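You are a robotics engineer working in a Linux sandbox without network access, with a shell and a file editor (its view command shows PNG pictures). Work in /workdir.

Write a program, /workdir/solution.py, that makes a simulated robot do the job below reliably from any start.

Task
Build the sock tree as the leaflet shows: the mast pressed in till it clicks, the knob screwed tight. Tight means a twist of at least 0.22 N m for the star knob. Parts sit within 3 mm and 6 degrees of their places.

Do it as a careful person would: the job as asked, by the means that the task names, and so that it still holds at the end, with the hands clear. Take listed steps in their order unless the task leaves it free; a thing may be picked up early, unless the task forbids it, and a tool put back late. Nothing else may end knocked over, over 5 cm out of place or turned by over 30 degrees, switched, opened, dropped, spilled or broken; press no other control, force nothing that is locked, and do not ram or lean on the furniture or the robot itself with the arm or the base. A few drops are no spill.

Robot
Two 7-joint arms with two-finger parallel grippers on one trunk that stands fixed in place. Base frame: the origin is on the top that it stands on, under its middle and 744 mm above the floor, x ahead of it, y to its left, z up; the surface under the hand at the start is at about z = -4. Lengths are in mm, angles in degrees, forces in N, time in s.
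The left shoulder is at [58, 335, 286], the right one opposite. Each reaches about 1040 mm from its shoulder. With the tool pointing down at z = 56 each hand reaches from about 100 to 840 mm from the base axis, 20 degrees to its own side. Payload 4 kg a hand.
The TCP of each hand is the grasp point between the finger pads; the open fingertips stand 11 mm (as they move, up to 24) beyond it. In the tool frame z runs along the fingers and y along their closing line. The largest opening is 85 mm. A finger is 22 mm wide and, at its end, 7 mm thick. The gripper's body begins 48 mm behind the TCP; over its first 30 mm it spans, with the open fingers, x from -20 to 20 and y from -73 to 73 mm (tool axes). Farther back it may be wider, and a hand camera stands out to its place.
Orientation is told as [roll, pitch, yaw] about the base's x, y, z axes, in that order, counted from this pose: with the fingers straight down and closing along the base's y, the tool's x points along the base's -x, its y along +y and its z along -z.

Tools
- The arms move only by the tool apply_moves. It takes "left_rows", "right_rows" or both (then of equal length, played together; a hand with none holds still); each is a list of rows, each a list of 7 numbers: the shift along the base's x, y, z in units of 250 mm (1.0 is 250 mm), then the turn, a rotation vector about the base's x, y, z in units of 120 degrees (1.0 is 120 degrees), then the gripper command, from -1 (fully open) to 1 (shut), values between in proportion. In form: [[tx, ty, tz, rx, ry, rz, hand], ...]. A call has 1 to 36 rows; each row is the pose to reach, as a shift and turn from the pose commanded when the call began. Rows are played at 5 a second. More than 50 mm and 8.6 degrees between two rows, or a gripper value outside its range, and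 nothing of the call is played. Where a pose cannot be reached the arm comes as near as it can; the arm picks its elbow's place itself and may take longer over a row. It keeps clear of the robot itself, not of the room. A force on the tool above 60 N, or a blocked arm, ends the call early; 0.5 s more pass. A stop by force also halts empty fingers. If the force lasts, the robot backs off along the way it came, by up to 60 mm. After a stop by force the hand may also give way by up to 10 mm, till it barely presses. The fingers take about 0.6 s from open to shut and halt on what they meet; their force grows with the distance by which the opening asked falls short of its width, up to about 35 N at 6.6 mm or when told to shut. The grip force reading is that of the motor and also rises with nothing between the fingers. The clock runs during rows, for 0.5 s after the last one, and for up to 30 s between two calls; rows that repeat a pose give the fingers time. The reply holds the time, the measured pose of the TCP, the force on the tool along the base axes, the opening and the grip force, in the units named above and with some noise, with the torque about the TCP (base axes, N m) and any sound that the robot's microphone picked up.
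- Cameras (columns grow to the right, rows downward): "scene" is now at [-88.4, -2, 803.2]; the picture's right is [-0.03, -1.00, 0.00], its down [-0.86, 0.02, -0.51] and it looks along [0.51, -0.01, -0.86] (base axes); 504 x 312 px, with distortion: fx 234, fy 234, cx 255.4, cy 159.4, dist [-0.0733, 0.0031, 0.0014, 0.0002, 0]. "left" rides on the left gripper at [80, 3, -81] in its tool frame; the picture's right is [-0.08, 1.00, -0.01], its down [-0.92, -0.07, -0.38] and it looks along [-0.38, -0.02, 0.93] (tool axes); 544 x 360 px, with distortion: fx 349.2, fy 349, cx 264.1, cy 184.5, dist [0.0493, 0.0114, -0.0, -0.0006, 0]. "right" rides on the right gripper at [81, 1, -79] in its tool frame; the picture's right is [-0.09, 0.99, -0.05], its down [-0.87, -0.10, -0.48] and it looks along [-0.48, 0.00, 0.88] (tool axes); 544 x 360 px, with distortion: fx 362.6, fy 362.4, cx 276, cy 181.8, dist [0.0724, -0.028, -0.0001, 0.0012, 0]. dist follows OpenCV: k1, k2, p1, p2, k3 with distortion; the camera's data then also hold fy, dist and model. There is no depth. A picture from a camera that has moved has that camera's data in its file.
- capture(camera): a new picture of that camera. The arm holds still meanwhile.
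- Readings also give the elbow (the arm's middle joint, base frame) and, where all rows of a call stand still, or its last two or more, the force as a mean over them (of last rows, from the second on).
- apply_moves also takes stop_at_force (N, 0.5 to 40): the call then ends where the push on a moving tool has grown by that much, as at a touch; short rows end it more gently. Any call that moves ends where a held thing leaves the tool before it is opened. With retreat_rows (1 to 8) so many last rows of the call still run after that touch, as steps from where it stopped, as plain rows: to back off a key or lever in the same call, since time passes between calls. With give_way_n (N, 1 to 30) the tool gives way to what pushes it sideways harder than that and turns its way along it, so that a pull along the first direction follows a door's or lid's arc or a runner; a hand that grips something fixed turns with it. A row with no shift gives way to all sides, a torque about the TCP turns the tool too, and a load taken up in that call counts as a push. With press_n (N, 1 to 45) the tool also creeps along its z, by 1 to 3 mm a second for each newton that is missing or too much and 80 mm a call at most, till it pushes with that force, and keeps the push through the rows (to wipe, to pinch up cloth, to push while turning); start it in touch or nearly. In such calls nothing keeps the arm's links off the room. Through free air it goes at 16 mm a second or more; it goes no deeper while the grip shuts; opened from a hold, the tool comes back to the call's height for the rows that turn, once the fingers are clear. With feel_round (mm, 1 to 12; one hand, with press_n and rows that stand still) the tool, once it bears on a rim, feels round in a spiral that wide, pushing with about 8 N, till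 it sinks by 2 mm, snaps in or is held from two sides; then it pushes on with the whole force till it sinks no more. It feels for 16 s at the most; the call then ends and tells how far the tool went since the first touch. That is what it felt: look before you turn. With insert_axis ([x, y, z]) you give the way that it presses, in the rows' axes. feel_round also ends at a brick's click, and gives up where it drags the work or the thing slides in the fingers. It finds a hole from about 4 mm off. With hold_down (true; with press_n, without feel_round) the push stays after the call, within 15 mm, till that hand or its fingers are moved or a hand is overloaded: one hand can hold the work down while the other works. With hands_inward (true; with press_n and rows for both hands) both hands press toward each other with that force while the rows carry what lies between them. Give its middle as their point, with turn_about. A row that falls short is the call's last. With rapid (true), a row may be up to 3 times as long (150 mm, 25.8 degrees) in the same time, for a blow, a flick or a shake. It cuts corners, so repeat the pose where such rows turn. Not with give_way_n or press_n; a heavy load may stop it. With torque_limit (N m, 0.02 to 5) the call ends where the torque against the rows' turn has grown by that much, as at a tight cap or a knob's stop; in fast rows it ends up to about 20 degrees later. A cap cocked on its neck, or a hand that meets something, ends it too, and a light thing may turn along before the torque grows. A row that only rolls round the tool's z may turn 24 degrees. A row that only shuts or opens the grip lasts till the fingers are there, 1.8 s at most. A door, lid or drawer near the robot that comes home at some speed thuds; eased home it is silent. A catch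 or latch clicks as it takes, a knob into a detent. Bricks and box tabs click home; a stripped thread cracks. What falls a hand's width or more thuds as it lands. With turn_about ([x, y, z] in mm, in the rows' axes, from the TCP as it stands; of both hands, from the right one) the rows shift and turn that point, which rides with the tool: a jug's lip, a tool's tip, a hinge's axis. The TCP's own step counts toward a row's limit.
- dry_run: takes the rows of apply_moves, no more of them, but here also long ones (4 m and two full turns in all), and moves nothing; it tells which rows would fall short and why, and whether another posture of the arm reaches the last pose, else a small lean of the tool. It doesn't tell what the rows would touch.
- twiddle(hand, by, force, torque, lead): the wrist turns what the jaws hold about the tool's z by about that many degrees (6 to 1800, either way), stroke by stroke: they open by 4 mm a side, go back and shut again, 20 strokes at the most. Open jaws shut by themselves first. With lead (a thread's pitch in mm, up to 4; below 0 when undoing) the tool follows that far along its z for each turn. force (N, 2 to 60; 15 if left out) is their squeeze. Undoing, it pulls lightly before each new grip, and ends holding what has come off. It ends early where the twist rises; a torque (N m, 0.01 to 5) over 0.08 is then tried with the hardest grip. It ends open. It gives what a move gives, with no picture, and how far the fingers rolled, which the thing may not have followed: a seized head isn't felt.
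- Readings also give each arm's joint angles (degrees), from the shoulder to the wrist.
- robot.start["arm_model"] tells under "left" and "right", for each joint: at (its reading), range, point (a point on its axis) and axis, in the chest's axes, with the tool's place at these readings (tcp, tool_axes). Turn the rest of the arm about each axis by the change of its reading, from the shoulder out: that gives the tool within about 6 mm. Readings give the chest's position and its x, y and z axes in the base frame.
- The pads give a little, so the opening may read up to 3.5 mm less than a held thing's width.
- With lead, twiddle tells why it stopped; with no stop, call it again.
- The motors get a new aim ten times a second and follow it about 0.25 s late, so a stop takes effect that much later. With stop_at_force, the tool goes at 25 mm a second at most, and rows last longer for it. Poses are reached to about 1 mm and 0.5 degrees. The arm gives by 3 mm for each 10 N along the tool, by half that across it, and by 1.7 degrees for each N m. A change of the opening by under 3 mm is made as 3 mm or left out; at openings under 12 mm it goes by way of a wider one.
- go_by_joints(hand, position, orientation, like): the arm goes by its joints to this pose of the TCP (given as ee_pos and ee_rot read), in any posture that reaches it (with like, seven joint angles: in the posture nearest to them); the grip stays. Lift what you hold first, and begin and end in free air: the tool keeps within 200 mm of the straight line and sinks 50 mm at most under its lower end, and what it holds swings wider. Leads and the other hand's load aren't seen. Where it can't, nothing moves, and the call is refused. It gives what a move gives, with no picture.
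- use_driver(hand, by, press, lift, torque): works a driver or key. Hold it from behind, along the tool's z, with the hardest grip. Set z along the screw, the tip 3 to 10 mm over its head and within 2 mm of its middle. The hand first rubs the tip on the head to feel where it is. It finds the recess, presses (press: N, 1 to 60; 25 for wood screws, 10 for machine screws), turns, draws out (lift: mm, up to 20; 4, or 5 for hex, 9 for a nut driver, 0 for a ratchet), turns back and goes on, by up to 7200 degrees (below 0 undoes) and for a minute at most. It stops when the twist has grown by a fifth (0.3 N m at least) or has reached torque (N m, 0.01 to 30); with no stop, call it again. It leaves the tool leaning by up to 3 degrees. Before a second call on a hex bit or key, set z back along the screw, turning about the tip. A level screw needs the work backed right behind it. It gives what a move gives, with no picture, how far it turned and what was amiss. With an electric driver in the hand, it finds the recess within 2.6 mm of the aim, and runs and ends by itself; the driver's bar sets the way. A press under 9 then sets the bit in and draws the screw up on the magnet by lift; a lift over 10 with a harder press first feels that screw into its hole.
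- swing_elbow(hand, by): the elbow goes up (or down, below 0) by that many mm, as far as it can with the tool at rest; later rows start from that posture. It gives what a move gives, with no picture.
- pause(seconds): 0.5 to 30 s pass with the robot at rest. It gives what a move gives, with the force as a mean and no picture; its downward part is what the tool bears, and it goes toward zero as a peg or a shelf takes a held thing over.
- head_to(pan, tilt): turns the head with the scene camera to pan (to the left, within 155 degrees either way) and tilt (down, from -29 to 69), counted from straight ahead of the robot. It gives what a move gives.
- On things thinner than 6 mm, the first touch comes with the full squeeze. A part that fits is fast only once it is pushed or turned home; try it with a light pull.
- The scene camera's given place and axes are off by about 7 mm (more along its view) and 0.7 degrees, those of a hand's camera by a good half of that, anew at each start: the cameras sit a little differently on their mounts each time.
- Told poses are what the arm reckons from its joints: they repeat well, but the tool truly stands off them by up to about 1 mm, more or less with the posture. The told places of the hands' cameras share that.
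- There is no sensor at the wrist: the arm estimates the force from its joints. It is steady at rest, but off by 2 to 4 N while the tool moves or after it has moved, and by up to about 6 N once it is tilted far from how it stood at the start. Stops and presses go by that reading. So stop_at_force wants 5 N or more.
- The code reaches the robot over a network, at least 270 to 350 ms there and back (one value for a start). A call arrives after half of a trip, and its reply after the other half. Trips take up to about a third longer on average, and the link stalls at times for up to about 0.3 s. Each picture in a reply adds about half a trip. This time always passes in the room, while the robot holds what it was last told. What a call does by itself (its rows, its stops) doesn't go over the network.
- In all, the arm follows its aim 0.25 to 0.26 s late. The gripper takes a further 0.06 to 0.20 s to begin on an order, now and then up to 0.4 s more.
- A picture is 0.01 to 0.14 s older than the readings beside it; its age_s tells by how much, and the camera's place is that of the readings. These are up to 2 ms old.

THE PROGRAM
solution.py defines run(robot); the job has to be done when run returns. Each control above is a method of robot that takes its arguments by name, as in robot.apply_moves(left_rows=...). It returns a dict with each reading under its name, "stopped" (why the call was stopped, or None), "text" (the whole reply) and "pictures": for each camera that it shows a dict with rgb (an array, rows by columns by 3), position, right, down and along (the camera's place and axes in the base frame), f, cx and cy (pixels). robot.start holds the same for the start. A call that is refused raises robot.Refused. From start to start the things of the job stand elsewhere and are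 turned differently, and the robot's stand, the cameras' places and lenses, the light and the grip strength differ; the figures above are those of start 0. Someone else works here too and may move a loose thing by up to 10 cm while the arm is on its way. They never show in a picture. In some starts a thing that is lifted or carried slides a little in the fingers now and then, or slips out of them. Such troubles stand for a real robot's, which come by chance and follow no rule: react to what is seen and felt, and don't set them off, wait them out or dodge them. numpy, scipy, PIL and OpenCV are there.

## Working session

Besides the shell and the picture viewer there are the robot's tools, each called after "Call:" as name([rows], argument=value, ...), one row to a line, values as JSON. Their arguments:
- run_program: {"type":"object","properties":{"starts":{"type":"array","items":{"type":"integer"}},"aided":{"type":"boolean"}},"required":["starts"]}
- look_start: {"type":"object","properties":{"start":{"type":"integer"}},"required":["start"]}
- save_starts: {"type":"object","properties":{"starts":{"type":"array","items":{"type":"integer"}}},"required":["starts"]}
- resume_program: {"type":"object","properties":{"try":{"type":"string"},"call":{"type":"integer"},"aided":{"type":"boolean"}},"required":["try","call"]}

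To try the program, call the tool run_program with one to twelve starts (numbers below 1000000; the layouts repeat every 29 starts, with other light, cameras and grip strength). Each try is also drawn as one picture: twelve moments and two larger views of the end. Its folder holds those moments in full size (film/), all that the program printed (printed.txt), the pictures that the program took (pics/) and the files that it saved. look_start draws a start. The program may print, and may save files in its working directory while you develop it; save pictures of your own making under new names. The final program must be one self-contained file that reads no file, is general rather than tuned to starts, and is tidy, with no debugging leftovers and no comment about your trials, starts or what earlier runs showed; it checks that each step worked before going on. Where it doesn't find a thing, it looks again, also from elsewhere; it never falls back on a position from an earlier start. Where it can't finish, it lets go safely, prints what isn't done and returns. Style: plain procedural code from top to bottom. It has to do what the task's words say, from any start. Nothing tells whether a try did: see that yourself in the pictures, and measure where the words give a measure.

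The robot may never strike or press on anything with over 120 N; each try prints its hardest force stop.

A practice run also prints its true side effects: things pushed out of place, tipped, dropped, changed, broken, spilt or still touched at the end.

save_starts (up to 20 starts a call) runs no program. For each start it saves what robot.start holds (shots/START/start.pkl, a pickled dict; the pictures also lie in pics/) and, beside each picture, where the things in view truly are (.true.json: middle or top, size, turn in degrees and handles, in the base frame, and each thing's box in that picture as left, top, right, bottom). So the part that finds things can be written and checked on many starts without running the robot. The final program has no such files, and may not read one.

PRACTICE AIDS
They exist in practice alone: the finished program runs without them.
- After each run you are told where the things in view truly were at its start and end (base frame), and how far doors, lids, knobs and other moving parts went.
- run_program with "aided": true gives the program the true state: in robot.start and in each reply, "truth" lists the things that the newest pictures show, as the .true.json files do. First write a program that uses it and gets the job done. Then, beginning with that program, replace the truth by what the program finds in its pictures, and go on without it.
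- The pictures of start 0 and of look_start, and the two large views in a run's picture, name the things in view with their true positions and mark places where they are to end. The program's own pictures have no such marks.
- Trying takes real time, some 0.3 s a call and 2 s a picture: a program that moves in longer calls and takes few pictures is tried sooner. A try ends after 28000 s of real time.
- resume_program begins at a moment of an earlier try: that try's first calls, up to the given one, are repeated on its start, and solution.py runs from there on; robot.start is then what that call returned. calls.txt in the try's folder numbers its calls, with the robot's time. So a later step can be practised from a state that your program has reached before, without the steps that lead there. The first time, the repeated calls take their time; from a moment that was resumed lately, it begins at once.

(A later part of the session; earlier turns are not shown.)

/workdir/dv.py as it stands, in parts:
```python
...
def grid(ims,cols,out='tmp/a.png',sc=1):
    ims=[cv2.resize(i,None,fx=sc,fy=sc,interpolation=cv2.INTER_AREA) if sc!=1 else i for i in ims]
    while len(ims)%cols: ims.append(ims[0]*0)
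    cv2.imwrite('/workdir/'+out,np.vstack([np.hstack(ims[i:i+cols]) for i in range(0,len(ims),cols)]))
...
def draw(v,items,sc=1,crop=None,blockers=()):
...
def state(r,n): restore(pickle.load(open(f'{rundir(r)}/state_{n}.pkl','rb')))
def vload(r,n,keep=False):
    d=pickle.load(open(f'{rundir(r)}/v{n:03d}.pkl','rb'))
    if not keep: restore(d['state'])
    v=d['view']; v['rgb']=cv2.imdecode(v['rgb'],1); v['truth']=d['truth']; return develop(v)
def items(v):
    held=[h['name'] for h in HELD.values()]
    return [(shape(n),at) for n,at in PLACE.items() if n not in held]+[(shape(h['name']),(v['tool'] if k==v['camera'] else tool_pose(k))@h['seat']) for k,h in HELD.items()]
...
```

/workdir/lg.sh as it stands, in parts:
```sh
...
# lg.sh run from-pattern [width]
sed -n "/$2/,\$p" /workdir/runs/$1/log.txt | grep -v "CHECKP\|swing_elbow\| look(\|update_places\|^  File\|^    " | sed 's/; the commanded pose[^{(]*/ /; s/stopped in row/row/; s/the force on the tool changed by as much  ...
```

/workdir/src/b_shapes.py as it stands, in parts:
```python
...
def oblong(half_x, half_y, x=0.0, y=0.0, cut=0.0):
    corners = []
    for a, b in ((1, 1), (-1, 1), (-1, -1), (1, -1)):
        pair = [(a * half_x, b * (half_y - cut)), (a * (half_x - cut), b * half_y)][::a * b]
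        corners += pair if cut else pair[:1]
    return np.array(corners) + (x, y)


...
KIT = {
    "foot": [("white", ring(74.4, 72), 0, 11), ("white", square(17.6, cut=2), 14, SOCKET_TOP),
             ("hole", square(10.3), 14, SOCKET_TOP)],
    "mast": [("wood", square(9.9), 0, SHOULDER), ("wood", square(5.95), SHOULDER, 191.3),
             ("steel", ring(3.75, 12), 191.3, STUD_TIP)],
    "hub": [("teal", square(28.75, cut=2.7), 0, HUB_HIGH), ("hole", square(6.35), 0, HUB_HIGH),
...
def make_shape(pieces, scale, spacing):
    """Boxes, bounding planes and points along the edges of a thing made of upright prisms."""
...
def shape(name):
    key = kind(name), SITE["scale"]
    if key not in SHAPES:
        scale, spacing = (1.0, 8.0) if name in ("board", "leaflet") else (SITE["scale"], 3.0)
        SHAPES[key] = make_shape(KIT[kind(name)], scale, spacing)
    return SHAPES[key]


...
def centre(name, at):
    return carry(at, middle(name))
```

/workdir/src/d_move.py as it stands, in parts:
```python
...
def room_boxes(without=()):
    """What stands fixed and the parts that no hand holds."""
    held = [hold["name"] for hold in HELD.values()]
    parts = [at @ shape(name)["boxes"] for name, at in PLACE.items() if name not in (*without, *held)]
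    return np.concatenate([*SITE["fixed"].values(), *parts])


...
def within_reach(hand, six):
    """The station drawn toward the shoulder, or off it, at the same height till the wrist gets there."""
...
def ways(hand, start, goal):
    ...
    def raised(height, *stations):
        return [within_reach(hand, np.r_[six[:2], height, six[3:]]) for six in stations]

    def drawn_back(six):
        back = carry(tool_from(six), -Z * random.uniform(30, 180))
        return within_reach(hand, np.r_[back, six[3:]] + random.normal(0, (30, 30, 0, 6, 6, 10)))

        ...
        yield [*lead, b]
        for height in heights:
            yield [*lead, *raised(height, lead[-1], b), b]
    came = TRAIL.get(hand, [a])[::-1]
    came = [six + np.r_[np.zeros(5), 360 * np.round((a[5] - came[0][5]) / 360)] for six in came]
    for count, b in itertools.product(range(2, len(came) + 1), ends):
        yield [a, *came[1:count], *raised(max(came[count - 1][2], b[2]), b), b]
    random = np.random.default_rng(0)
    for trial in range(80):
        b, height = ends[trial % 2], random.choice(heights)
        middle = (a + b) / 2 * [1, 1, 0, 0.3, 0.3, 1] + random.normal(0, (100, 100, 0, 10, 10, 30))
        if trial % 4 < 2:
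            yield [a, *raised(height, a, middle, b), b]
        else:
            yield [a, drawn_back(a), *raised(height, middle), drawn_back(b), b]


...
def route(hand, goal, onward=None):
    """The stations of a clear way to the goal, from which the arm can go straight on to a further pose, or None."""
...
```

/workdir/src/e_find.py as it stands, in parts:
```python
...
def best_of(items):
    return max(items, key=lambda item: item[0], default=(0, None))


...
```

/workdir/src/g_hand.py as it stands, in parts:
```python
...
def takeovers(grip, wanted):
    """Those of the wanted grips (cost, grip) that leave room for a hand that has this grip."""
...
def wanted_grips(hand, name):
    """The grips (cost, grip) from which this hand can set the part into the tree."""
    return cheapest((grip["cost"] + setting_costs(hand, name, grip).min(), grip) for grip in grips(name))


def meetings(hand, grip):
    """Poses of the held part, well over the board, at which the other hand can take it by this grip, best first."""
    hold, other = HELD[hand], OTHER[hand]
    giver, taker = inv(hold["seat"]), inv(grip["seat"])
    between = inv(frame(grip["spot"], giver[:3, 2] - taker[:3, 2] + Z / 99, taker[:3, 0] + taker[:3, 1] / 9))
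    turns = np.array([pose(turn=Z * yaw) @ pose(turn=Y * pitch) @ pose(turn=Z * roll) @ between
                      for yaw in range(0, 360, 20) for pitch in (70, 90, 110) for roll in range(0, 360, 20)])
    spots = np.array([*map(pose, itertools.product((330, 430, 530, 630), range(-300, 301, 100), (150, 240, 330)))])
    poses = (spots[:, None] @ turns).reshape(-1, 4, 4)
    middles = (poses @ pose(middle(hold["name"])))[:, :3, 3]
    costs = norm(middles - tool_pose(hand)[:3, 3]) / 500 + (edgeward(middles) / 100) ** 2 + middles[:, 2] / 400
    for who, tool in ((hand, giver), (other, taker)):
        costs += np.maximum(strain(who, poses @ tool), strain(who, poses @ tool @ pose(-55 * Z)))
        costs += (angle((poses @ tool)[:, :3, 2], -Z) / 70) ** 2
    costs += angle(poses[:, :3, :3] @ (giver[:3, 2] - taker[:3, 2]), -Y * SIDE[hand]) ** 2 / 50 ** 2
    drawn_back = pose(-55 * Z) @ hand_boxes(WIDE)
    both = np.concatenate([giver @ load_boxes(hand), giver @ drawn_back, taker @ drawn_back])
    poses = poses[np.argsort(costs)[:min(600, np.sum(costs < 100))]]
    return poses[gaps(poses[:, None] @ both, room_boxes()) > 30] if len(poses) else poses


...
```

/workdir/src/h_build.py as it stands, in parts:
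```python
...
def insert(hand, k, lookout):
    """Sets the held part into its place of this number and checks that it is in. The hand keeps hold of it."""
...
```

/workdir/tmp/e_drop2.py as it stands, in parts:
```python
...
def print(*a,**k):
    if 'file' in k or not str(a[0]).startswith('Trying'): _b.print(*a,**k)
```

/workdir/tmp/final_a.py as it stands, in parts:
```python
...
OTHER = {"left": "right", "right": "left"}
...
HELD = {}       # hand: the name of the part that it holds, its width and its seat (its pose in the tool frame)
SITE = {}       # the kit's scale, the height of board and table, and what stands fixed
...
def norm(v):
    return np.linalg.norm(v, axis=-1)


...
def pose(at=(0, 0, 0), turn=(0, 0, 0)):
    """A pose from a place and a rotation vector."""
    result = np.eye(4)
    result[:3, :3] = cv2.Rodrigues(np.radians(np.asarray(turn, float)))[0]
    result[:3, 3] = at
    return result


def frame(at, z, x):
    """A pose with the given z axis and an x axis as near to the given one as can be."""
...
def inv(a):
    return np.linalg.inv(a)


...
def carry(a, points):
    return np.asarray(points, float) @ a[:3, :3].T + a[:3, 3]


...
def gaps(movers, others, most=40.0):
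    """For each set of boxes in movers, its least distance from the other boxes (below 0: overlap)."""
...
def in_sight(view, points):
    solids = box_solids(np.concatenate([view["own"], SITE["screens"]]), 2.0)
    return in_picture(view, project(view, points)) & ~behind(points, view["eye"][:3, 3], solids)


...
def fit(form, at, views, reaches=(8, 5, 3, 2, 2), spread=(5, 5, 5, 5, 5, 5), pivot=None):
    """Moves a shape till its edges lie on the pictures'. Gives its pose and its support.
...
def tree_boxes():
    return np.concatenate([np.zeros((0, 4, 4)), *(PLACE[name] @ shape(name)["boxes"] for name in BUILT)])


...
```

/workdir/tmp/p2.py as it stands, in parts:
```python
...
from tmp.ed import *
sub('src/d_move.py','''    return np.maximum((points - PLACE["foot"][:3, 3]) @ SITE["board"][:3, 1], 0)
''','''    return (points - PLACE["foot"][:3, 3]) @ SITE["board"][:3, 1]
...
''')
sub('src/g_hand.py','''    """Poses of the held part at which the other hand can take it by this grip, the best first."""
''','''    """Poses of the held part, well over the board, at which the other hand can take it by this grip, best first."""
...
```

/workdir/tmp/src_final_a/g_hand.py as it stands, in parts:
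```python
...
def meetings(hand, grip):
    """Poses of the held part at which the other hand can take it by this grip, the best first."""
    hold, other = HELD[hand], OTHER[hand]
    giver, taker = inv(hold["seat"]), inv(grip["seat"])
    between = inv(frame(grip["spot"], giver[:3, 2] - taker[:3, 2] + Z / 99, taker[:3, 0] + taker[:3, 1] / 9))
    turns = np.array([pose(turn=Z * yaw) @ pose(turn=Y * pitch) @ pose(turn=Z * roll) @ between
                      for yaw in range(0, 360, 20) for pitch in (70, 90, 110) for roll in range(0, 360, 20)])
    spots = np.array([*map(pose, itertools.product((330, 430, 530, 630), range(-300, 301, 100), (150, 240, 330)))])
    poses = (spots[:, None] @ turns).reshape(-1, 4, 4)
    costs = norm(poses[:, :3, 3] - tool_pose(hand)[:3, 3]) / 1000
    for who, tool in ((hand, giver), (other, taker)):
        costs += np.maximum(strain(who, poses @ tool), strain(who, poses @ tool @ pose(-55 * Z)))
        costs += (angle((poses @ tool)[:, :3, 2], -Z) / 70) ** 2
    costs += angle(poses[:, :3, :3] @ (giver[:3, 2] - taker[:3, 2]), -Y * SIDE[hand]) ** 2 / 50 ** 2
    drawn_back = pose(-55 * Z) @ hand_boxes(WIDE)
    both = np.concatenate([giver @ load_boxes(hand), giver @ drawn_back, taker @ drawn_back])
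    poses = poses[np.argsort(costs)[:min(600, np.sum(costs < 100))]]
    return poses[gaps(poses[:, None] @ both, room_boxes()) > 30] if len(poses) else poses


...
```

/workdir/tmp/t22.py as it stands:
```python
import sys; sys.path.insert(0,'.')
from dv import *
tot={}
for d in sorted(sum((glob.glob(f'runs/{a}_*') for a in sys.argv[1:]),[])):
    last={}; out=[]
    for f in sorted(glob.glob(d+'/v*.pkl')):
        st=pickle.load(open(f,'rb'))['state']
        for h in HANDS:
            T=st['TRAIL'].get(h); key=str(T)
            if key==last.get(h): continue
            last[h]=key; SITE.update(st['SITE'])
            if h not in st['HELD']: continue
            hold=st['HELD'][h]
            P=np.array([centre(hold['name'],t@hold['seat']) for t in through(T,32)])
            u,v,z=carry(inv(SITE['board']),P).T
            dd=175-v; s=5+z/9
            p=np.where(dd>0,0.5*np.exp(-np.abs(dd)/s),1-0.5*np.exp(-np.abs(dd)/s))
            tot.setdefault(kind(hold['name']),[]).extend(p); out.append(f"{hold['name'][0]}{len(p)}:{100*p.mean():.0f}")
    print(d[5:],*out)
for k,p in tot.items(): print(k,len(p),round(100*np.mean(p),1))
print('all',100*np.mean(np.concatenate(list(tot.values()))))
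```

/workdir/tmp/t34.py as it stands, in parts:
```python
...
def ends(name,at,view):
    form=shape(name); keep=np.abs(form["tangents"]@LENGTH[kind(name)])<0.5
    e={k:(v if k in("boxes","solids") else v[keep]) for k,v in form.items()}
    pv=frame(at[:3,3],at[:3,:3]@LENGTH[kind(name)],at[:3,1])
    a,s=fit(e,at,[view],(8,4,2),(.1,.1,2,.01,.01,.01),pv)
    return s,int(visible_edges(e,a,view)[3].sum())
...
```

View /workdir/runs/034_start127/film.png

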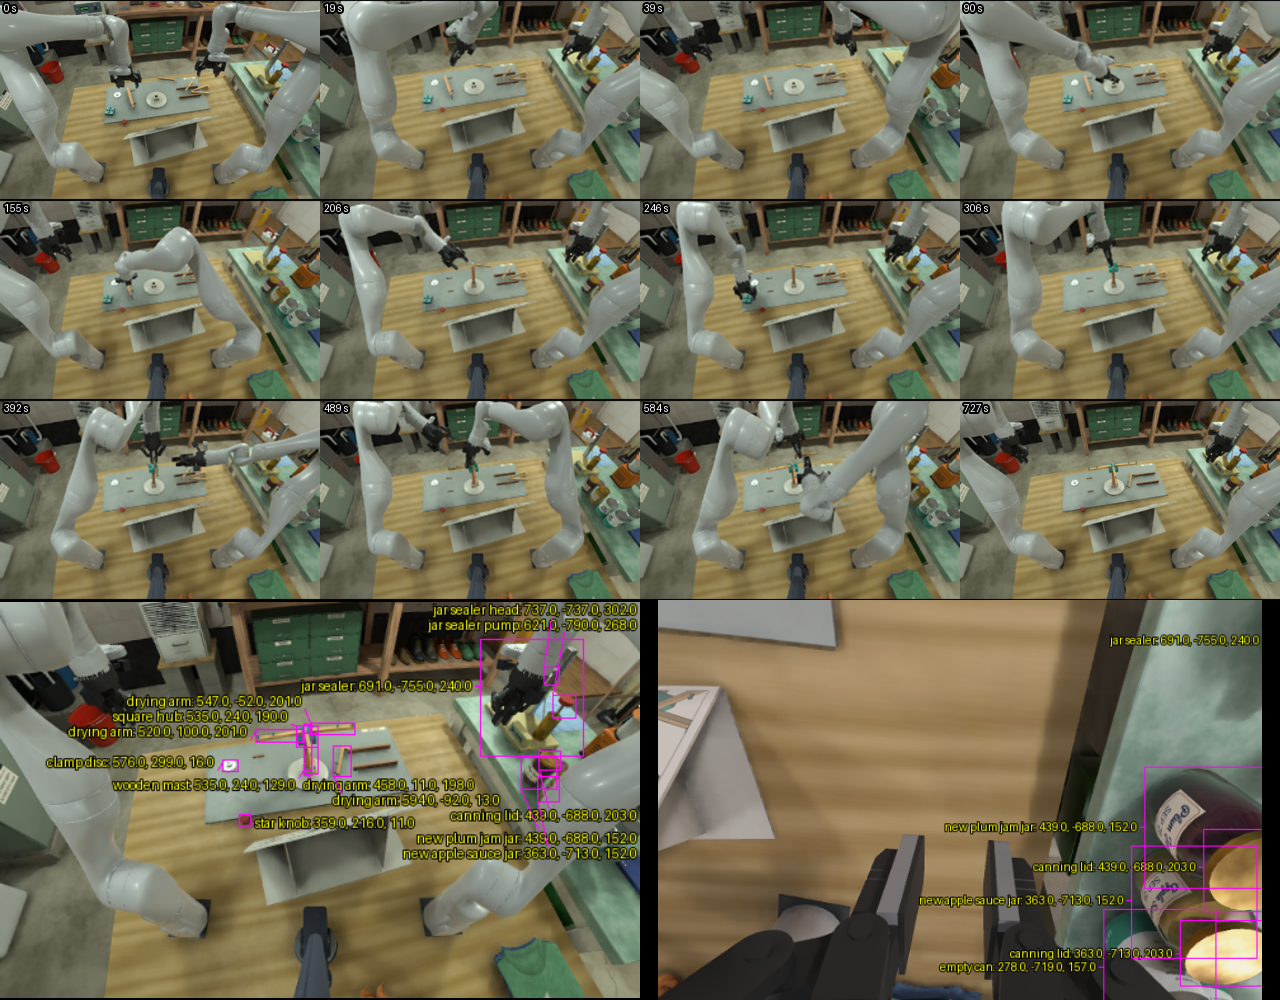

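```bash
cd /workdir && cat > tmp/p3.py <<'E'
import sys; sys.path.insert(0,'.')
from tmp.ed import *
sub('src/d_move.py','''    for trial in range(80):
        b, height = ends[trial % 2], random.choice(heights)
        middle = (a + b) / 2 * [1, 1, 0, 0.3, 0.3, 1] + random.normal(0, (100, 100, 0, 10, 10, 30))
        if trial % 4 < 2:
            yield [a, *raised(height, a, middle, b), b]
        else:
            yield [a, drawn_back(a), *raised(height, middle), drawn_back(b), b]
''','''    for b in ends * 20:
        height = random.choice(heights)
        halfway = (a + b) / 2 * [1, 1, 0, 0.3, 0.3, 1] + random.normal(0, (100, 100, 0, 10, 10, 30))
        aside = [within_reach(hand, six + random.normal(0, (70, 70, 0, 0, 0, 0))) for six in (a, b)]
        yield [a, *raised(height, a, halfway, b), b]
        yield [a, drawn_back(a), *raised(height, halfway), drawn_back(b), b]
        yield [a, aside[0], *raised(height, *aside), aside[1], b]
''')
sub('src/g_hand.py','''    return poses[gaps(poses[:, None] @ both, room_boxes()) > 30] if len(poses) else poses
''','''    room = np.concatenate([room_boxes(), *(pose(-Z * by) @ tree_boxes() for by in (50, 100, 150))])
    return poses[gaps(poses[:, None] @ both, room) > 30] if len(poses) else poses
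''')
sub('src/g_hand.py','''    """Poses of the held part, well over the board, at which the other hand can take it by this grip, best first."""
''','''    """Poses of the held part at which the other hand can take it by this grip, the best first.

    None is under the tree; the best are low and away from the table's edge.
    """
''')
E
./py tmp/p3.py && cat > tmp/t24.py <<'E'
import sys; sys.path.insert(0,'.')
from dv import *
state('034_start127',264)
g=frame([542.6,63.2,309.1],-Z,[-.99,-.17,0]); o=frame([574.5,31.4,297.1],-Z,[-.99,-.17,0])
t=time.time(); print(np.array(route('left',g,o)),time.time()-t)
state('034_start127',252); (h,hold),=HELD.items()
for c,g in takeovers(hold,wanted_grips(OTHER[h],hold['name']))[:4]:
    t=time.time(); M=meetings(h,g); print(len(M),[carry(inv(SITE['board']),centre(hold['name'],at)).round() for at in M[:40:8]],time.time()-t)
E
./py tmp/t24.py; ./py tmp/t22.py 034; ./st.sh 034 0 | grep ==
```

```text
[[ 633.   -85.9  164.7  -53.4    6.4  167.3]
 [ 698.2 -134.8  164.7  -53.4    6.4  167.3]
 [ 646.8 -118.1  380.   -53.4    6.4  167.3]
 [ 520.5  -18.9  380.     0.     0.     9.7]
 [ 527.3  -24.   309.1    0.     0.     9.7]
 [ 542.6   63.2  309.1    0.     0.     9.7]] 0.2894768714904785
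168 [array([227., -12., 227.]), array([129.,   6., 317.]), array([-270.,  -21.,  227.]), array([ 13., -74., 317.]), array([-171.,  -39.,  317.])] 1.3661224842071533
177 [array([239.,   4., 138.]), array([ 22., -58., 316.]), array([239.,   4., 318.]), array([-168.,  -21.,  316.]), array([ 31., -57., 318.])] 1.1007764339447021
175 [array([239.,   4., 138.]), array([ 22., -58., 316.]), array([239.,   4., 318.]), array([-168.,  -21.,  316.]), array([122., -77., 318.])] 0.808584451675415
164 [array([233.,   4., 229.]), array([135.,  22., 319.]), array([ 18., -58., 326.]), array([ 25., -59., 319.]), array([-178.,  -22.,  319.])] 0.8436191082000732
034_start122 m25:0 h17:0 a9:0 a25:6 a25:0 a22:0 a14:0 a11:0 a21:1 a8:0 a9:0 d17:0 k19:0
034_start123 m23:0 h15:0 a43:0 a17:0 a18:0 a34:0 a15:0 a24:0 a30:0 a51:0 d17:0 k21:0 k37:0
034_start124 m16:0 h19:0 a30:0 a16:0 a14:0 a20:0 a13:0 a16:0 a2:1 a47:0 d19:0 k21:0
034_start125 m18:0 m12:0 h17:0 a31:0 a19:0 a34:1 a12:0 a12:0 a13:0 d24:0 k22:1
034_start126 m21:0 m9:0 h21:0 a12:0 a17:0 a19:0 a17:0 a30:0 a13:0 d21:0 k17:0
034_start127 m15:0 h20:0 a34:0 a14:0 a19:0 a10:0 a14:0 a11:0
034_start128 m8:0 m6:0 h18:0 a10:0 a14:0 a27:0 a9:0 a15:0 a17:0 d17:0 k16:1
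034_start129 m15:0 h23:0 a34:0 a16:0 a17:0 a6:0 a19:0 a22:0 a34:1 d17:0 k16:0
034_start130 m25:0 h21:0 a18:2 a36:0 a40:0 a17:1 a25:0 a22:0 d20:0 k21:0
034_start202 m9:0 h17:0 a21:0 a17:1 a22:1 a9:0 a9:0 a14:1 a23:0 a10:0 a27:0 d15:0 k18:1
034_start203 m10:0 h29:0 a11:0 a24:0 a31:0 a13:0 a19:0 d21:0 k28:0 k14:0 k4:0
034_start207 m9:0 h23:0 a16:0 a22:1 a19:1 a29:0 a17:0 a27:1 d18:0 k25:1
mast 221 0.0
hub 240 0.1
arm 1643 0.3
disc 206 0.1
knob 279 0.4
all 0.26360986360319016
== 034_start122 The sock tree is built. calls 413 views 148 cpu 299 t 1254.5  travelfail 13 handover 5 putdown 0 feel 0
== 034_start123 The sock tree is built. calls 386 views 138 cpu 277 t 1197.4  travelfail 2 handover 5 putdown 1 feel 0
== 034_start124 The sock tree is built. calls 401 views 143 cpu 411 t 1334.4  travelfail 135 handover 3 putdown 1 feel 0
== 034_start125 The sock tree is built. calls 378 views 137 cpu 303 t 1165.8  travelfail 25 handover 3 putdown 0 feel 0
== 034_start126 The sock tree is built. calls 362 views 134 cpu 254 t 1050.5  travelfail 3 handover 3 putdown 0 feel 0
== 034_start127 Stopped: the arm cannot be brought over the tree. Not done: fit arm 4, fit disc, fit knob, screw the knob tight. calls 268 views 97 cpu 741 t 726.9  travelfail 96 handover 3 putdown 7 feel 0
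== 034_start128 The sock tree is built. calls 372 views 137 cpu 286 t 1110.3  travelfail 8 handover 3 putdown 0 feel 0
== 034_start129 The sock tree is built. calls 395 views 145 cpu 284 t 1196.9  travelfail 3 handover 3 putdown 0 feel 0
== 034_start130 The sock tree is built. calls 384 views 142 cpu 286 t 1147.5  travelfail 6 handover 2 putdown 0 feel 0
== 034_start202 The sock tree is built. calls 440 views 157 cpu 303 t 1340.8  travelfail 6 handover 8 putdown 1 feel 0
== 034_start203 The sock tree is built. calls 396 views 147 cpu 521 t 1277.2  travelfail 34 handover 3 putdown 3 feel 0
== 034_start207 The sock tree is built. calls 362 views 138 cpu 281 t 1114.3  travelfail 1 handover 2 putdown 0 feel 0
```

```bash
cd /workdir && for s in 207 125 129; do echo == $s; grep -v "CHECKP\|swing_el\| look(\|update_pl\|TRAVEL" runs/034_start$s/log.txt | grep -B8 -A4 "TROUBLE the arm did not come" | sed 's/; the commanded pose[^{(]*/ /; s/stopped in row/row/; s/the force on the tool changed by as much as was asked/touch/' | cut -c1-220; done
```

```text
== 207
[190 t481]  locate(arm 3)
[195 t495]    detect(arm, [view76, view77], [<[ 649.2 -264.6   29.5] z[  5 -21  98] x[ 28 -94 -21]>, <[ 731.7 -374.9    5.3] z[ 99 -16  -4] x[17 98  6]>]) -> [[0.68, <[ 649.2 -264.9   27.5] z[  5 -20  98] x[ 28 -94 -21]>
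[195 t495]  options 242 [('3.36', 'right', '[45.4  0.   6.3]', '1.50'), ('3.48', 'right', '[45.4  0.   6.3]', '1.50'), ('3.65', 'right', '[45.4  0.   6.3]', '1.50')]
[198 t508]  ends_borne(arm 3, <[ 649.5 -265.    27.6] z[  5 -20  98] x[ 28 -94 -21]>, view78) -> True 
[198 t508]  unmoved(arm 3, view78) -> True 
[198 t508]  grasp(right, arm 3, {..}, <[ 661.8 -308.2   35.5] z[   3   -5 -100] x[-28  96  -5]>)
[199 t508]   > apply_moves {'stop_at_force': 9} STOP: row 10 (right hand): touch ([661.1, -307.8, 51.7], 'F', [-2.0, 0.3, 2.1], 'M', [0.07, -0.04, 0.05], 'w', 25.2)
[200 t513]  -> False
[200 t513]  TROUBLE the arm did not come between the fingers
[200 t513] build(arm)
[200 t513]  locate(arm 3)
[204 t519]    detect(arm, [view79, view80], [<[ 649.2 -264.9   27.5] z[  5 -20  98] x[ 28 -94 -21]>, <[ 731.9 -374.9    4.3] z[ 98 -16  -6] x[17 98  6]>]) -> [[0.67, <[ 649.2 -265.1   28.1] z[  5 -20  98] x[ 28 -94 -21]>
[204 t519]  options 276 [('4.91', 'right', '[45.4  0.   6.3]', '1.50'), ('5.14', 'right', '[45.4  0.   6.3]', '1.50'), ('5.25', 'right', '[45.4  0.   6.3]', '1.50')]
[206 t531]  ends_borne(arm 3, <[ 649.5 -264.7   28.1] z[  5 -20  98] x[ 28 -94 -21]>, view81) -> True 
[206 t531]  unmoved(arm 3, view81) -> True 
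[206 t531]  grasp(right, arm 3, {..}, <[ 663.  -312.9   44.3] z[ -5  20 -98] x[-28  94  21]>)
[207 t531]   > apply_moves {'stop_at_force': 9} STOP: row 12 (right hand): touch ([663.8, -313.0, 48.6], 'F', [-1.1, -0.4, 2.5], 'M', [0.09, -0.12, 0.04], 'w', 24.8)
[208 t537]  -> False
[208 t537]  TROUBLE the arm did not come between the fingers
[208 t537] build(arm)
[208 t537]  locate(arm 3)
[212 t542]    detect(arm, [view82, view83], [<[ 649.2 -265.1   28.1] z[  5 -20  98] x[ 28 -94 -21]>, <[ 731.5 -375.     5.1] z[ 98 -17  -6] x[17 98  6]>]) -> [[0.68, <[ 649.  -264.8   29. ] z[  4 -20  98] x[ 28 -94 -21]>
[212 t542]  options 296 [('4.76', 'right', '[25.9  0.   6.3]', '0.00'), ('5.36', 'right', '[25.9  0.   6.3]', '1.00'), ('6.42', 'right', '[111.2   0.    6.3]', '101.00')]
== 125
[244 t651]    detect(arm, [view92, view93], [<[ 730.1 -535.     2.1] z[97 25 -5] x[-24  97   9]>]) -> [[0.45, <[ 730.1 -534.1    5.3] z[97 24  1] x[-24  97   8]>]] 4s
[244 t651]  options 327 [('5.08', 'right', '[108.6   0.    5.7]', '200.00'), ('5.08', 'right', '[108.6   0.    5.7]', '200.00'), ('5.09', 'right', '[102.    0.    5.7]', '200.00')]
[247 t664]  ends_borne(arm 4, <[ 730.1 -534.3    5.3] z[97 24  1] x[-24  97   8]>, view94) -> True 
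[247 t664]  unmoved(arm 4, view94) -> True 
[247 t664]  grasp(right, arm 4, {..}, <[ 709.5 -429.2   33.8] z[  -1    8 -100] x[ 24 -97  -8]>)
[248 t664]   > apply_moves {'stop_at_force': 9} STOP: None  ([710.0, -428.9, 34.8], 'F', [-0.9, 0.1, 1.0], 'M', [0.09, -0.22, -0.06], 'w', 33.6)
[249 t669]   shut 0.0 26.4 [-1.0, 0.0, 1.0]
[251 t672]  -> False
[251 t672]  TROUBLE the arm did not come between the fingers
[251 t672] build(arm)
[251 t672]  locate(arm 4)
[255 t678]    detect(arm, [view95, view96], [<[ 730.1 -534.1    5.3] z[97 24  1] x[-24  97   8]>]) -> [[0.41, <[ 683.3 -576.3    3.4] z[84 55  4] x[-55  84   0]>]] 
[255 t678]  options 56 [('5.33', 'right', '[108.6   0.    5.7]', '200.00'), ('5.34', 'right', '[102.    0.    5.7]', '200.00'), ('5.34', 'right', '[95.7  0.   5.7]', '200.00')]
== 129
[121 t319]    detect(arm, [view46, view47], [<[ 688.8 -188.9   11.1] z[ 98 -17   2] x[17 98 -1]>, <[ 581.6 -327.1   27.7] z[ 4 15 99] x[ 18  97 -16]>, <[ 649.2 -424.9   11.3] z[ 96 -26   9] x[27 96 -1]>, <[ 741.5 -195.1 
[121 t319]  options 97 [('5.56', 'right', '[92.7  0.   5.5]', '200.00'), ('5.56', 'right', '[92.7  0.   5.5]', '200.00'), ('5.77', 'right', '[98.8  0.   5.5]', '200.00')]
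[124 t333]  ends_borne(arm 1, <[ 688.1 -188.4   12.7] z[ 99 -17  -2] x[17 99  0]>, view48) -> True 
[124 t333]  unmoved(arm 1, view48) -> True 
[124 t333]  grasp(right, arm 1, {..}, <[709.9 -98.4  33.4] z[  -2    1 -100] x[17 99  0]>)
[125 t333]   > apply_moves {'stop_at_force': 9} STOP: None  ([709.8, -98.2, 33.9], 'F', [1.9, 1.2, 2.1], 'M', [-0.25, 0.12, 0.08], 'w', 32.8)
[126 t338]   shut 0.0 23.4 [1.8, 1.2, 2.1]
[128 t341]  -> False
[128 t341]  TROUBLE the arm did not come between the fingers
[128 t341] build(arm)
[128 t341]  locate(arm 1)
[132 t347]    detect(arm, [view49, view50], [<[ 688.1 -188.6   12.7] z[ 99 -17  -2] x[17 99  0]>, <[ 581.6 -327.1   27.7] z[ 4 15 99] x[ 18  97 -16]>, <[ 649.2 -424.9   11.3] z[ 96 -26   9] x[27 96 -1]>, <[ 740.6 -194.9 
[136 t358]    detect(arm, [view51, view52], [<[ 646.8 -270.3   12.1] z[ 99 -17  -3] x[17 99  0]>, <[ 581.6 -327.1   27.7] z[ 4 15 99] x[ 18  97 -16]>, <[ 649.2 -424.9   11.3] z[ 96 -26   9] x[27 96 -1]>, <[ 740.9 -194.8 
```

```bash
cd /workdir && cat > tmp/t25.py <<'E'
import sys; sys.path.insert(0,'.')
from dv import *
ims=[]
for n in (76,77,78,80):
    v=vload('034_start207',n)
    B=SITE['fixed']['board'][0]@inv(shape('board')['boxes'][0])
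    ims.append(draw(v,items(v)+[(shape('board'),B)],1.25))
print(norm(B[:3,:3].T),SITE['scale'],SITE['level'])
grid(ims,2)
E
./py tmp/t25.py
```

```text
[1. 1. 1.] 1.0799224271095729 6.457984539197547
```

View /workdir/tmp/a.png

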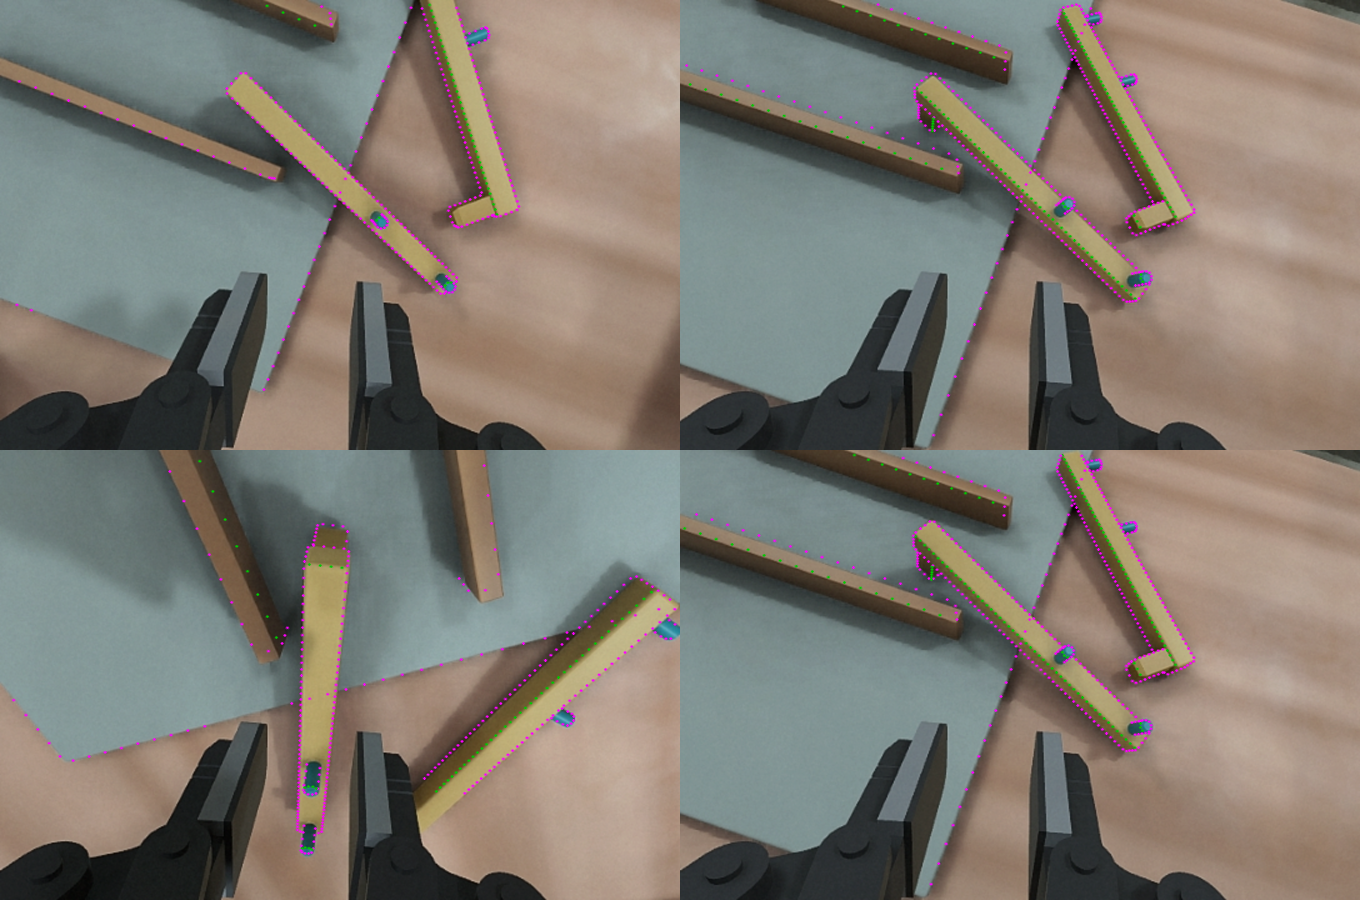

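```bash
cd /workdir && cat > tmp/t26.py <<'E'
import sys; sys.path.insert(0,'.')
from dv import *
import re
R=[]
for d in sorted(glob.glob('runs/03[24]_*')):
    log=open(d+'/log.txt').read()
    ns=[int(x) for m in re.findall(r'detect\((?:arm|mast|disc|hub), \[view(\d+), view(\d+)\]',log) for x in m]
    V=[vload(d,n) for n in ns]
    B=SITE['fixed']['board'][0]@inv(shape('board')['boxes'][0]); F=SITE['board']
    out=[]
    for col,o,lo,hi in KIT['board'][1:]:
        c=o.mean(0); form=make_shape([(col,o-c,lo,hi)],1.0,3.0); at0=F@pose((*c,0))
        use=[v for v in V if in_sight(v,carry(at0,form['points'])).mean()>.6]
        s,at=best_of((s,a) for a,s in (fit(form,at0@pose((x,y,0)),use,(8,5,3,2,2),(6,6,2,.01,.01,.3,8,8),pivot=at0) for y in (-5,0,5) for x in (-6,0,6)))
        L=inv(F)@at; out.append(f"{L[0,3]:.0f} {L[1,3]:.0f} {L[2,3]:.0f} h{norm(L[:3,0])*(o-c)[:,0].max():.0f},{norm(L[:3,1])*(o-c)[:,1].max():.1f} ({s:.1f})")
    R.append((SITE['scale'],d[5:],np.round(norm(B[:3,:3].T)[:2]*(355,153)),out))
for r in sorted(R,key=lambda r:r[0]): print(f'{r[0]:.3f}',r[1][-3:],r[2],' | '.join(r[3]))
E
./py tmp/t26.py
```

```text
Traceback (most recent call last):
  File "/workdir/tmp/t26.py", line 14, in <module>
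    s,at=best_of((s,a) for a,s in (fit(form,at0@pose((x,y,0)),use,(8,5,3,2,2),(6,6,2,.01,.01,.3,8,8),pivot=at0) for y in (-5,0,5) for x in (-6,0,6)))
         ~~~~~~~^^^^^^^^^^^^^^^^^^^^^^^^^^^^^^^^^^^^^^^^^^^^^^^^^^^^^^^^^^^^^^^^^^^^^^^^^^^^^^^^^^^^^^^^^^^^^^^^^^^^^^^^^^^^^^^^^^^^^^^^^^^^^^^^^^^^^
  File "solution", line 966, in best_of
  File "/workdir/tmp/t26.py", line 14, in <genexpr>
    s,at=best_of((s,a) for a,s in (fit(form,at0@pose((x,y,0)),use,(8,5,3,2,2),(6,6,2,.01,.01,.3,8,8),pivot=at0) for y in (-5,0,5) for x in (-6,0,6)))
                                  ^^^^^^^^^^^^^^^^^^^^^^^^^^^^^^^^^^^^^^^^^^^^^^^^^^^^^^^^^^^^^^^^^^^^^^^^^^^^^^^^^^^^^^^^^^^^^^^^^^^^^^^^^^^^^^^^^^
  File "/workdir/tmp/t26.py", line 14, in <genexpr>
    s,at=best_of((s,a) for a,s in (fit(form,at0@pose((x,y,0)),use,(8,5,3,2,2),(6,6,2,.01,.01,.3,8,8),pivot=at0) for y in (-5,0,5) for x in (-6,0,6)))
                                   ~~~^^^^^^^^^^^^^^^^^^^^^^^^^^^^^^^^^^^^^^^^^^^^^^^^^^^^^^^^^^^^^^^^^^^^^^^^^
  File "solution", line 451, in fit
ValueError: need at least one array to concatenate
```

```bash
cd /workdir && sed -i "s/^        s,at=best_of/        if len(use)<2: out.append('-'); continue\n        s,at=best_of/" tmp/t26.py && ./py tmp/t26.py
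```

```text
0.923 126 [348. 155.] 237 -38 0 h79,3.7 (0.7) | 238 39 -1 h80,3.7 (0.6) | -161 -33 0 h20,3.9 (0.2) | -161 83 0 h21,3.7 (0.5)
0.927 127 [346. 157.] 236 -40 -2 h80,3.8 (0.7) | 235 40 -3 h79,3.7 (0.6) | -160 -34 -0 h21,3.9 (0.3) | -162 84 -0 h22,3.7 (0.4)
0.932 118 [356. 148.] 242 -38 -1 h82,3.5 (0.8) | 243 37 -0 h81,3.6 (0.5) | -164 -33 -0 h21,3.6 (0.4) | -163 78 0 h21,3.7 (0.3)
0.933 122 [349. 153.] 239 -38 -0 h80,3.7 (0.6) | 239 39 -1 h80,3.6 (0.6) | -161 -34 -0 h20,3.7 (0.6) | -161 81 -1 h21,3.6 (0.5)
0.945 121 [362. 152.] 247 -38 0 h83,3.7 (0.6) | 248 38 -0 h85,3.5 (0.6) | -167 -33 -0 h21,3.7 (0.5) | -167 81 -1 h21,3.6 (0.5)
0.952 115 [347. 152.] - | - | -160 -33 -0 h20,3.6 (0.5) | -160 81 -0 h21,3.5 (0.4)
0.955 202 [348. 152.] 237 -38 -1 h80,3.6 (0.6) | 237 39 -1 h80,3.7 (0.7) | -160 -35 0 h20,3.6 (0.4) | -161 82 -1 h21,3.7 (0.3)
0.956 129 [354. 148.] 242 -37 1 h81,3.6 (0.8) | 242 37 0 h81,3.6 (0.6) | -164 -32 0 h21,3.4 (0.4) | -164 79 0 h21,3.5 (0.5)
0.959 117 [361. 155.] 246 -38 1 h82,3.5 (0.7) | 246 39 -1 h83,3.6 (0.5) | -166 -34 -0 h21,3.7 (0.4) | -166 82 -0 h21,3.9 (0.2)
0.986 128 [364. 154.] 246 -39 -2 h82,3.6 (0.7) | 248 38 1 h82,3.7 (0.6) | -168 -34 -1 h21,3.7 (0.4) | -168 82 -0 h21,3.7 (0.4)
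0.987 125 [369. 151.] 248 -38 -1 h82,3.7 (0.6) | 248 38 -3 h86,3.5 (0.5) | -170 -33 1 h22,3.6 (0.4) | -170 80 -1 h21,3.7 (0.4)
0.991 116 [352. 150.] 241 -38 1 h81,3.6 (0.5) | 241 37 1 h81,3.6 (0.5) | -162 -33 0 h21,3.8 (0.2) | -162 79 0 h21,3.8 (0.2)
0.992 203 [352. 150.] 240 -38 1 h80,3.7 (0.5) | 241 38 -0 h81,3.7 (0.5) | -162 -33 0 h21,3.9 (0.2) | -162 80 -0 h21,3.8 (0.2)
0.993 119 [342. 147.] 234 -38 -1 h79,3.4 (0.7) | 234 37 -0 h79,3.4 (0.7) | -157 -32 -0 h20,3.5 (0.5) | -157 79 -1 h20,3.6 (0.3)
0.996 104 [345. 156.] 236 -40 1 h79,3.8 (0.7) | 236 39 0 h79,3.7 (0.5) | -159 -34 0 h20,3.8 (0.4) | -159 83 0 h21,3.9 (0.2)
1.012 113 [345. 147.] 236 -37 -1 h79,3.5 (0.7) | 236 37 -2 h79,3.4 (0.7) | -159 -32 -1 h20,3.5 (0.4) | -159 79 -1 h20,3.5 (0.4)
1.033 124 [349. 154.] 238 -39 -2 h80,3.8 (0.7) | 238 38 -0 h80,3.7 (0.5) | -161 -33 -1 h21,3.7 (0.4) | -161 82 -1 h21,3.7 (0.3)
1.036 101 [367. 148.] 247 -38 -1 h80,3.4 (0.7) | 251 37 -0 h84,3.4 (0.6) | -169 -33 0 h22,3.6 (0.4) | -169 78 -0 h22,3.6 (0.3)
1.036 130 [367. 148.] 251 -38 -1 h84,3.5 (0.7) | 251 37 -1 h85,3.5 (0.7) | -168 -32 -0 h21,3.7 (0.5) | -169 78 -1 h22,3.6 (0.3)
1.053 123 [351. 151.] 240 -38 -0 h81,3.5 (0.7) | 239 39 0 h80,3.5 (0.7) | -162 -33 -1 h21,3.6 (0.5) | -162 81 -1 h21,3.7 (0.4)
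1.054 114 [349. 158.] 239 -39 1 h79,3.9 (0.7) | 238 40 1 h80,3.8 (0.6) | -161 -35 0 h21,3.8 (0.4) | -161 84 0 h21,3.9 (0.2)
1.066 112 [354. 153.] 242 -39 -1 h81,3.7 (0.7) | 242 38 0 h81,3.7 (0.6) | -163 -34 -0 h21,3.7 (0.5) | -163 82 -0 h21,3.7 (0.5)
1.080 207 [362. 159.] 248 -40 -0 h82,3.8 (0.8) | 247 40 -0 h83,3.6 (0.8) | -168 -34 1 h21,3.8 (0.4) | -167 85 0 h21,3.9 (0.2)
1.081 120 [362. 159.] 248 -40 0 h83,3.7 (0.7) | 248 39 0 h83,3.6 (0.8) | -167 -36 -0 h21,3.9 (0.4) | -167 85 -1 h21,3.9 (0.3)
```

```bash
cd /workdir && ./py -c "
import sys; sys.path.insert(0,'.')
from tmp.ed import *
sub('src/b_shapes.py','oblong(80, 4.5, x=240, y=y), 0, 21) for y in (-37, 37)','oblong(82, 4, x=242.5, y=y), 0, 21) for y in (-38.6, 38.6)')
sub('src/b_shapes.py','oblong(22, 4, x=-165, y=y), 0, 8) for y in (-37, 80)','oblong(21.5, 4, x=-164, y=y), 0, 8) for y in (-33.7, 81.5)')
"; grep -v "CHECKP\|swing_el\| look(\|update_pl\|TRAVEL\|see_tree\|  tree \|astray" runs/034_start203/log.txt | sed -n '/build(knob)/,$p' | sed 's/; the commanded pose[^{(]*/ /; s/stopped in row/row/; s/the force on the tool changed by as much as was asked/touch/' | cut -c1-190 | head -90
```

```text
[287 t753] build(knob)
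[287 t753]  locate(knob)
[292 t766]    detect(knob, [view117, view118], [<[255.6 240.    4.3] z[  2  -3 100] x[94 33 -1]>]) -> [[0.76, <[255.5 239.7   4.8] z[  1  -1 100] x[95 33 -1]>]] 
[292 t766]  options 69 [('0.55', 'right', '[ 0.   0.  12.9]', '0'), ('0.55', 'right', '[ 0.   0.  12.9]', '0'), ('0.55', 'right', '[ 0.   0.  12.9]', '0')]
[295 t774]  unmoved(knob, view119) -> True 
[295 t774]  grasp(right, knob, {..}, <[255.9 239.3  32. ] z[  -1    1 -100] x[66 76  0]>)
[296 t774]   > apply_moves {'stop_at_force': 9} STOP: None  ([255.8, 239.6, 32.3], 'F', [0.7, -0.9, 0.7], 'M', [0.31, 0.07, 0.09], 'w', 55.1)
[297 t780]   shut 33.7 37.8 [0.3, -0.7, 0.9]
[297 t780]  -> True
[298 t780]  > apply_moves {} STOP: row 6 (right hand): the held thing left the tool ([256.2, 239.1, 76.9], 'F', [1.2, -0.5, 0.8], 'M', [0.07, 0.09, 0.09], 'w', 0.0)
[299 t783]  TROUBLE the knob slipped out
[299 t783] build(knob)
[299 t783]  search(knob)
[301 t786]    detect(knob, [view120], []) -> [[0.61, <[256.1 240.1   7.6] z[  0   0 100] x[100  -7   0]>]] 
[301 t786]  locate(knob)
[306 t802]    detect(knob, [view121, view122], [<[256.1 240.1   7.6] z[  0   0 100] x[100  -7   0]>]) -> [[0.73, <[255.9 240.    5.2] z[  0   1 100] x[100  -7   0]>]] 
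[306 t802]  options 97 [('0.55', 'right', '[ 0.   0.  12.9]', '0'), ('0.55', 'right', '[ 0.   0.  12.9]', '0'), ('0.55', 'right', '[ 0.   0.  12.9]', '0')]
[309 t812]  unmoved(knob, view123) -> True 
[309 t812]  grasp(right, knob, {..}, <[255.9 240.2  32.4] z[   0   -1 -100] x[-44  90  -1]>)
[310 t812]   > apply_moves {'stop_at_force': 9} STOP: None  ([255.6, 240.5, 32.3], 'F', [0.7, -1.3, 0.8], 'M', [0.43, 0.05, 0.18], 'w', 55.9)
[311 t818]   shut 33.7 38.0 [0.7, -1.1, 1.0]
[311 t818]  -> True
[313 t820]  > apply_moves {} STOP: row 16 (right hand): the held thing left the tool {'heard': 'thud'} ([311.6, 93.0, 305.5], 'F', [0.1, -0.1, -1.1], 'M', [0.06, -0.04, 0.22], 'w', 22.6)
[315 t828]  TROUBLE the knob slipped out
[315 t828] build(knob)
[315 t828]  search(knob)
[317 t831]    detect(knob, [view124], []) -> [[0.55, <[283.5 123.   16.1] z[83 54 13] x[-48  82 -31]>]] 
[317 t831]  locate(knob)
[321 t845]    detect(knob, [view125, view126], [<[283.5 123.   16.1] z[83 54 13] x[-48  82 -31]>]) -> [[0.46, <[285.  117.3  22.2] z[80 60 -1] x[-58  77 -25]>]] 
[321 t845]  options 26 [('13.47', 'right', '[0. 0. 6.]', '200.00'), ('13.52', 'right', '[0. 0. 6.]', '200.00'), ('13.65', 'right', '[ 0.   0.  12.9]', '100.00')]
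[324 t854]  unmoved(knob, view127) -> True 
[324 t854]  grasp(right, knob, {..}, <[287.1 124.6  39.8] z[ 15 -20 -97] x[80 60 -1]>)
[325 t854]   > apply_moves {'stop_at_force': 9} STOP: None  ([287.5, 124.7, 40.0], 'F', [1.8, -0.1, -1.1], 'M', [0.07, 0.24, 0.13], 'w', 55.9)
[326 t860]   shut 33.7 38.0 [1.7, 0.0, -1.0]
[326 t860]  -> True
[327 t862]  put_down(right, upright=True)
[327 t862]  -> False
[327 t862]  hand_over(right, [[2.77, {..}], [2.77, {..}], [3.03, {..}], [3.03, {..}]])
[327 t862]  -> False
[327 t862]  put_down(right)
[329 t897]   > apply_moves {'stop_at_force': 6} STOP: row 14 (right hand): touch ([187.0, 112.6, 41.0], 'F', [1.4, 2.9, -0.1], 'M', [-0.36, 0.21, 0.18], 'w', 33.7)
[329 t900]   let_go(right)
[331 t904]  -> True
[331 t904]  locate(knob)
[335 t909]    detect(knob, [view128, view129], [<[192.9 112.   22.7] z[-100    9    0] x[  -9 -100    0]>]) -> [[0.54, <[193.1 115.7  21.6] z[-99  10   1] x[-10 -97  22]>]] 
[335 t909]  options 34 [('13.45', 'right', '[0. 0. 6.]', '200.00'), ('13.45', 'right', '[0. 0. 6.]', '200.00'), ('13.62', 'right', '[ 0.   0.  12.9]', '100.00')]
[338 t920]  unmoved(knob, view130) -> True 
[338 t920]  grasp(right, knob, {..}, <[187.8 120.2  39.5] z[ -3 -21 -98] x[ 99 -10  -1]>)
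[339 t920]   > apply_moves {'stop_at_force': 9} STOP: None  ([188.3, 120.5, 39.2], 'F', [1.8, 0.2, 1.0], 'M', [0.12, 0.16, 0.03], 'w', 55.1)
[340 t925]   shut 33.7 38.1 [1.9, 0.3, 1.3]
[340 t925]  -> True
[341 t927]  put_down(right, upright=True)
[341 t927]  -> False
[341 t927]  hand_over(right, [[2.77, {..}], [2.77, {..}], [3.03, {..}], [3.03, {..}]])
[346 t942]   see_held(right, [view131, view132]) -> None 
[346 t942]      seat 0.32 d [-0.6 -0.1 -1.8] [0.  2.1 0. ] c [ 630.5 -103.5  149.4] ([630.0, -102.0, 149.0], -52.0, 47)
[347 t946]   grasp(left, knob, {..}, <[627.3 -91.4 160.8] z[ 19 -71 -67] x[98 17 10]>)
[348 t946]    > apply_moves {'stop_at_force': 9} STOP: None  ([626.9, -92.1, 160.3], 'F', [-1.1, 1.8, -0.8], 'M', [-0.32, -0.03, 0.2], 'w', 49.2)
[349 t951]    shut 33.7 37.9 [-1.2, 2.2, -1.0]
[349 t951]   -> True
[349 t951]   let_go(right)
[351 t954]  -> True
[355 t965]  insert(left, 6, view133)
[355 t965]   look_on(left, <[444.8  -6.3 242.6] z[  0   0 100] x[-54 -84   0]>)
[358 t970]   -> True
[360 t970]   TROUBLE the knob cannot be made out in the fingers
[361 t976] build(knob)
[365 t985]  insert(left, 5, view137)
[365 t985]   look_on(left, <[445.4  -7.3 242.6] z[  0   0 100] x[-89 -46   0]>)
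[367 t991]   -> True
[369 t991]   see_held(left, [view139, view140]) -> None 
[369 t991]      seat 0.17 d [ 0.6  0.2 -0.5] [ 0.  -0.5  0. ] c [445.8  -7.6 277.5] ([446.0, -7.0, 278.0], -42.0, 1)
[371 t996]   > apply_moves {'stop_at_force': 7} STOP: None  ([444.5, -7.5, 284.7], 'F', [-0.8, 1.7, -0.8], 'M', [-0.52, -0.02, 0.14], 'w', 33.3)
[373 t998]   see_held(left, [view141, view142]) -> None 3s
[373 t998]      seat 0.20 d [ 0.3  0.1 -0.5] [ 0.  -0.5  0. ] c [445.5  -7.3 268.7] ([445.0, -7.0, 269.0], -42.0, 1)
[375 t1004]   > apply_moves {'stop_at_force': 7} STOP: None  ([444.1, -7.4, 279.8], 'F', [-0.2, 0.0, -0.8], 'M', [-0.14, 0.07, 0.16], 'w', 33.3)
[375 t1005]   lower(left, <[444.1  -7.2 268.8] z[   2    1 -100] x[89 46  2]>, 9.44)
[376 t1005]    > apply_moves {'stop_at_force': 6} STOP: row 3 (left hand): touch ([443.9, -7.5, 277.6], 'F', [0.4, 0.2, -0.4], 'M', [-0.27, 0.25, -0.02], 'w', 33.3)
[378 t1006]   see_held(left, [view143, view144]) -> None 3s
[378 t1006]      seat 0.17 d [ 0.  -0.1  0.2] [-0.   0.1  0. ] c [445.1  -7.2 261.5] ([445.0, -7.0, 262.0], -43.0, 0)
[379 t1006]  > apply_moves {'press_n': 5, 'torque_limit': 0.3, 'turn_about': [1.2084888225192572, 0.25143500930842055, -26.30582622149643]} STOP: row 16 (left hand): the torque grew by the a
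[379 t1016]  let_go(left)
[381 t1019]  check_built(knob, <[445.3  -7.  250.7] z[  0   0 100] x[-10  99   0]>)
[383 t1019]      inplace knob 0.38 True
[383 t1019] screw_knob()
[388 t1029]  > apply_moves {'stop_at_force': 9} STOP: None  ([443.7, -6.6, 278.5], 'F', [0.9, 1.6, 1.2], 'M', [-0.27, -0.09, 0.26], 'w', 55.1)
[389 t1034]  > twiddle {'hand': 'right', 'by': 720, 'lead': 1.25, 'torque': 0.1} STOP: None {'left_mean force': [-0.77, 0.81, -1.11], 'right_mean force': [1.69, 0.27, -0.45], 'fingers rolled
[389 t1034]     ['fingers rolled: 720.0', 'strokes: 5']
[390 t1097]  > twiddle {'hand': 'right', 'by': 720, 'lead': 1.25, 'torque': 0.1} STOP: None {'left_mean force': [-0.76, 0.7, -1.12], 'right_mean force': [0.11, 1.62, 0.21], 'fingers rolled':
[390 t1097]     ['fingers rolled: 720.0', 'strokes: 5']
```

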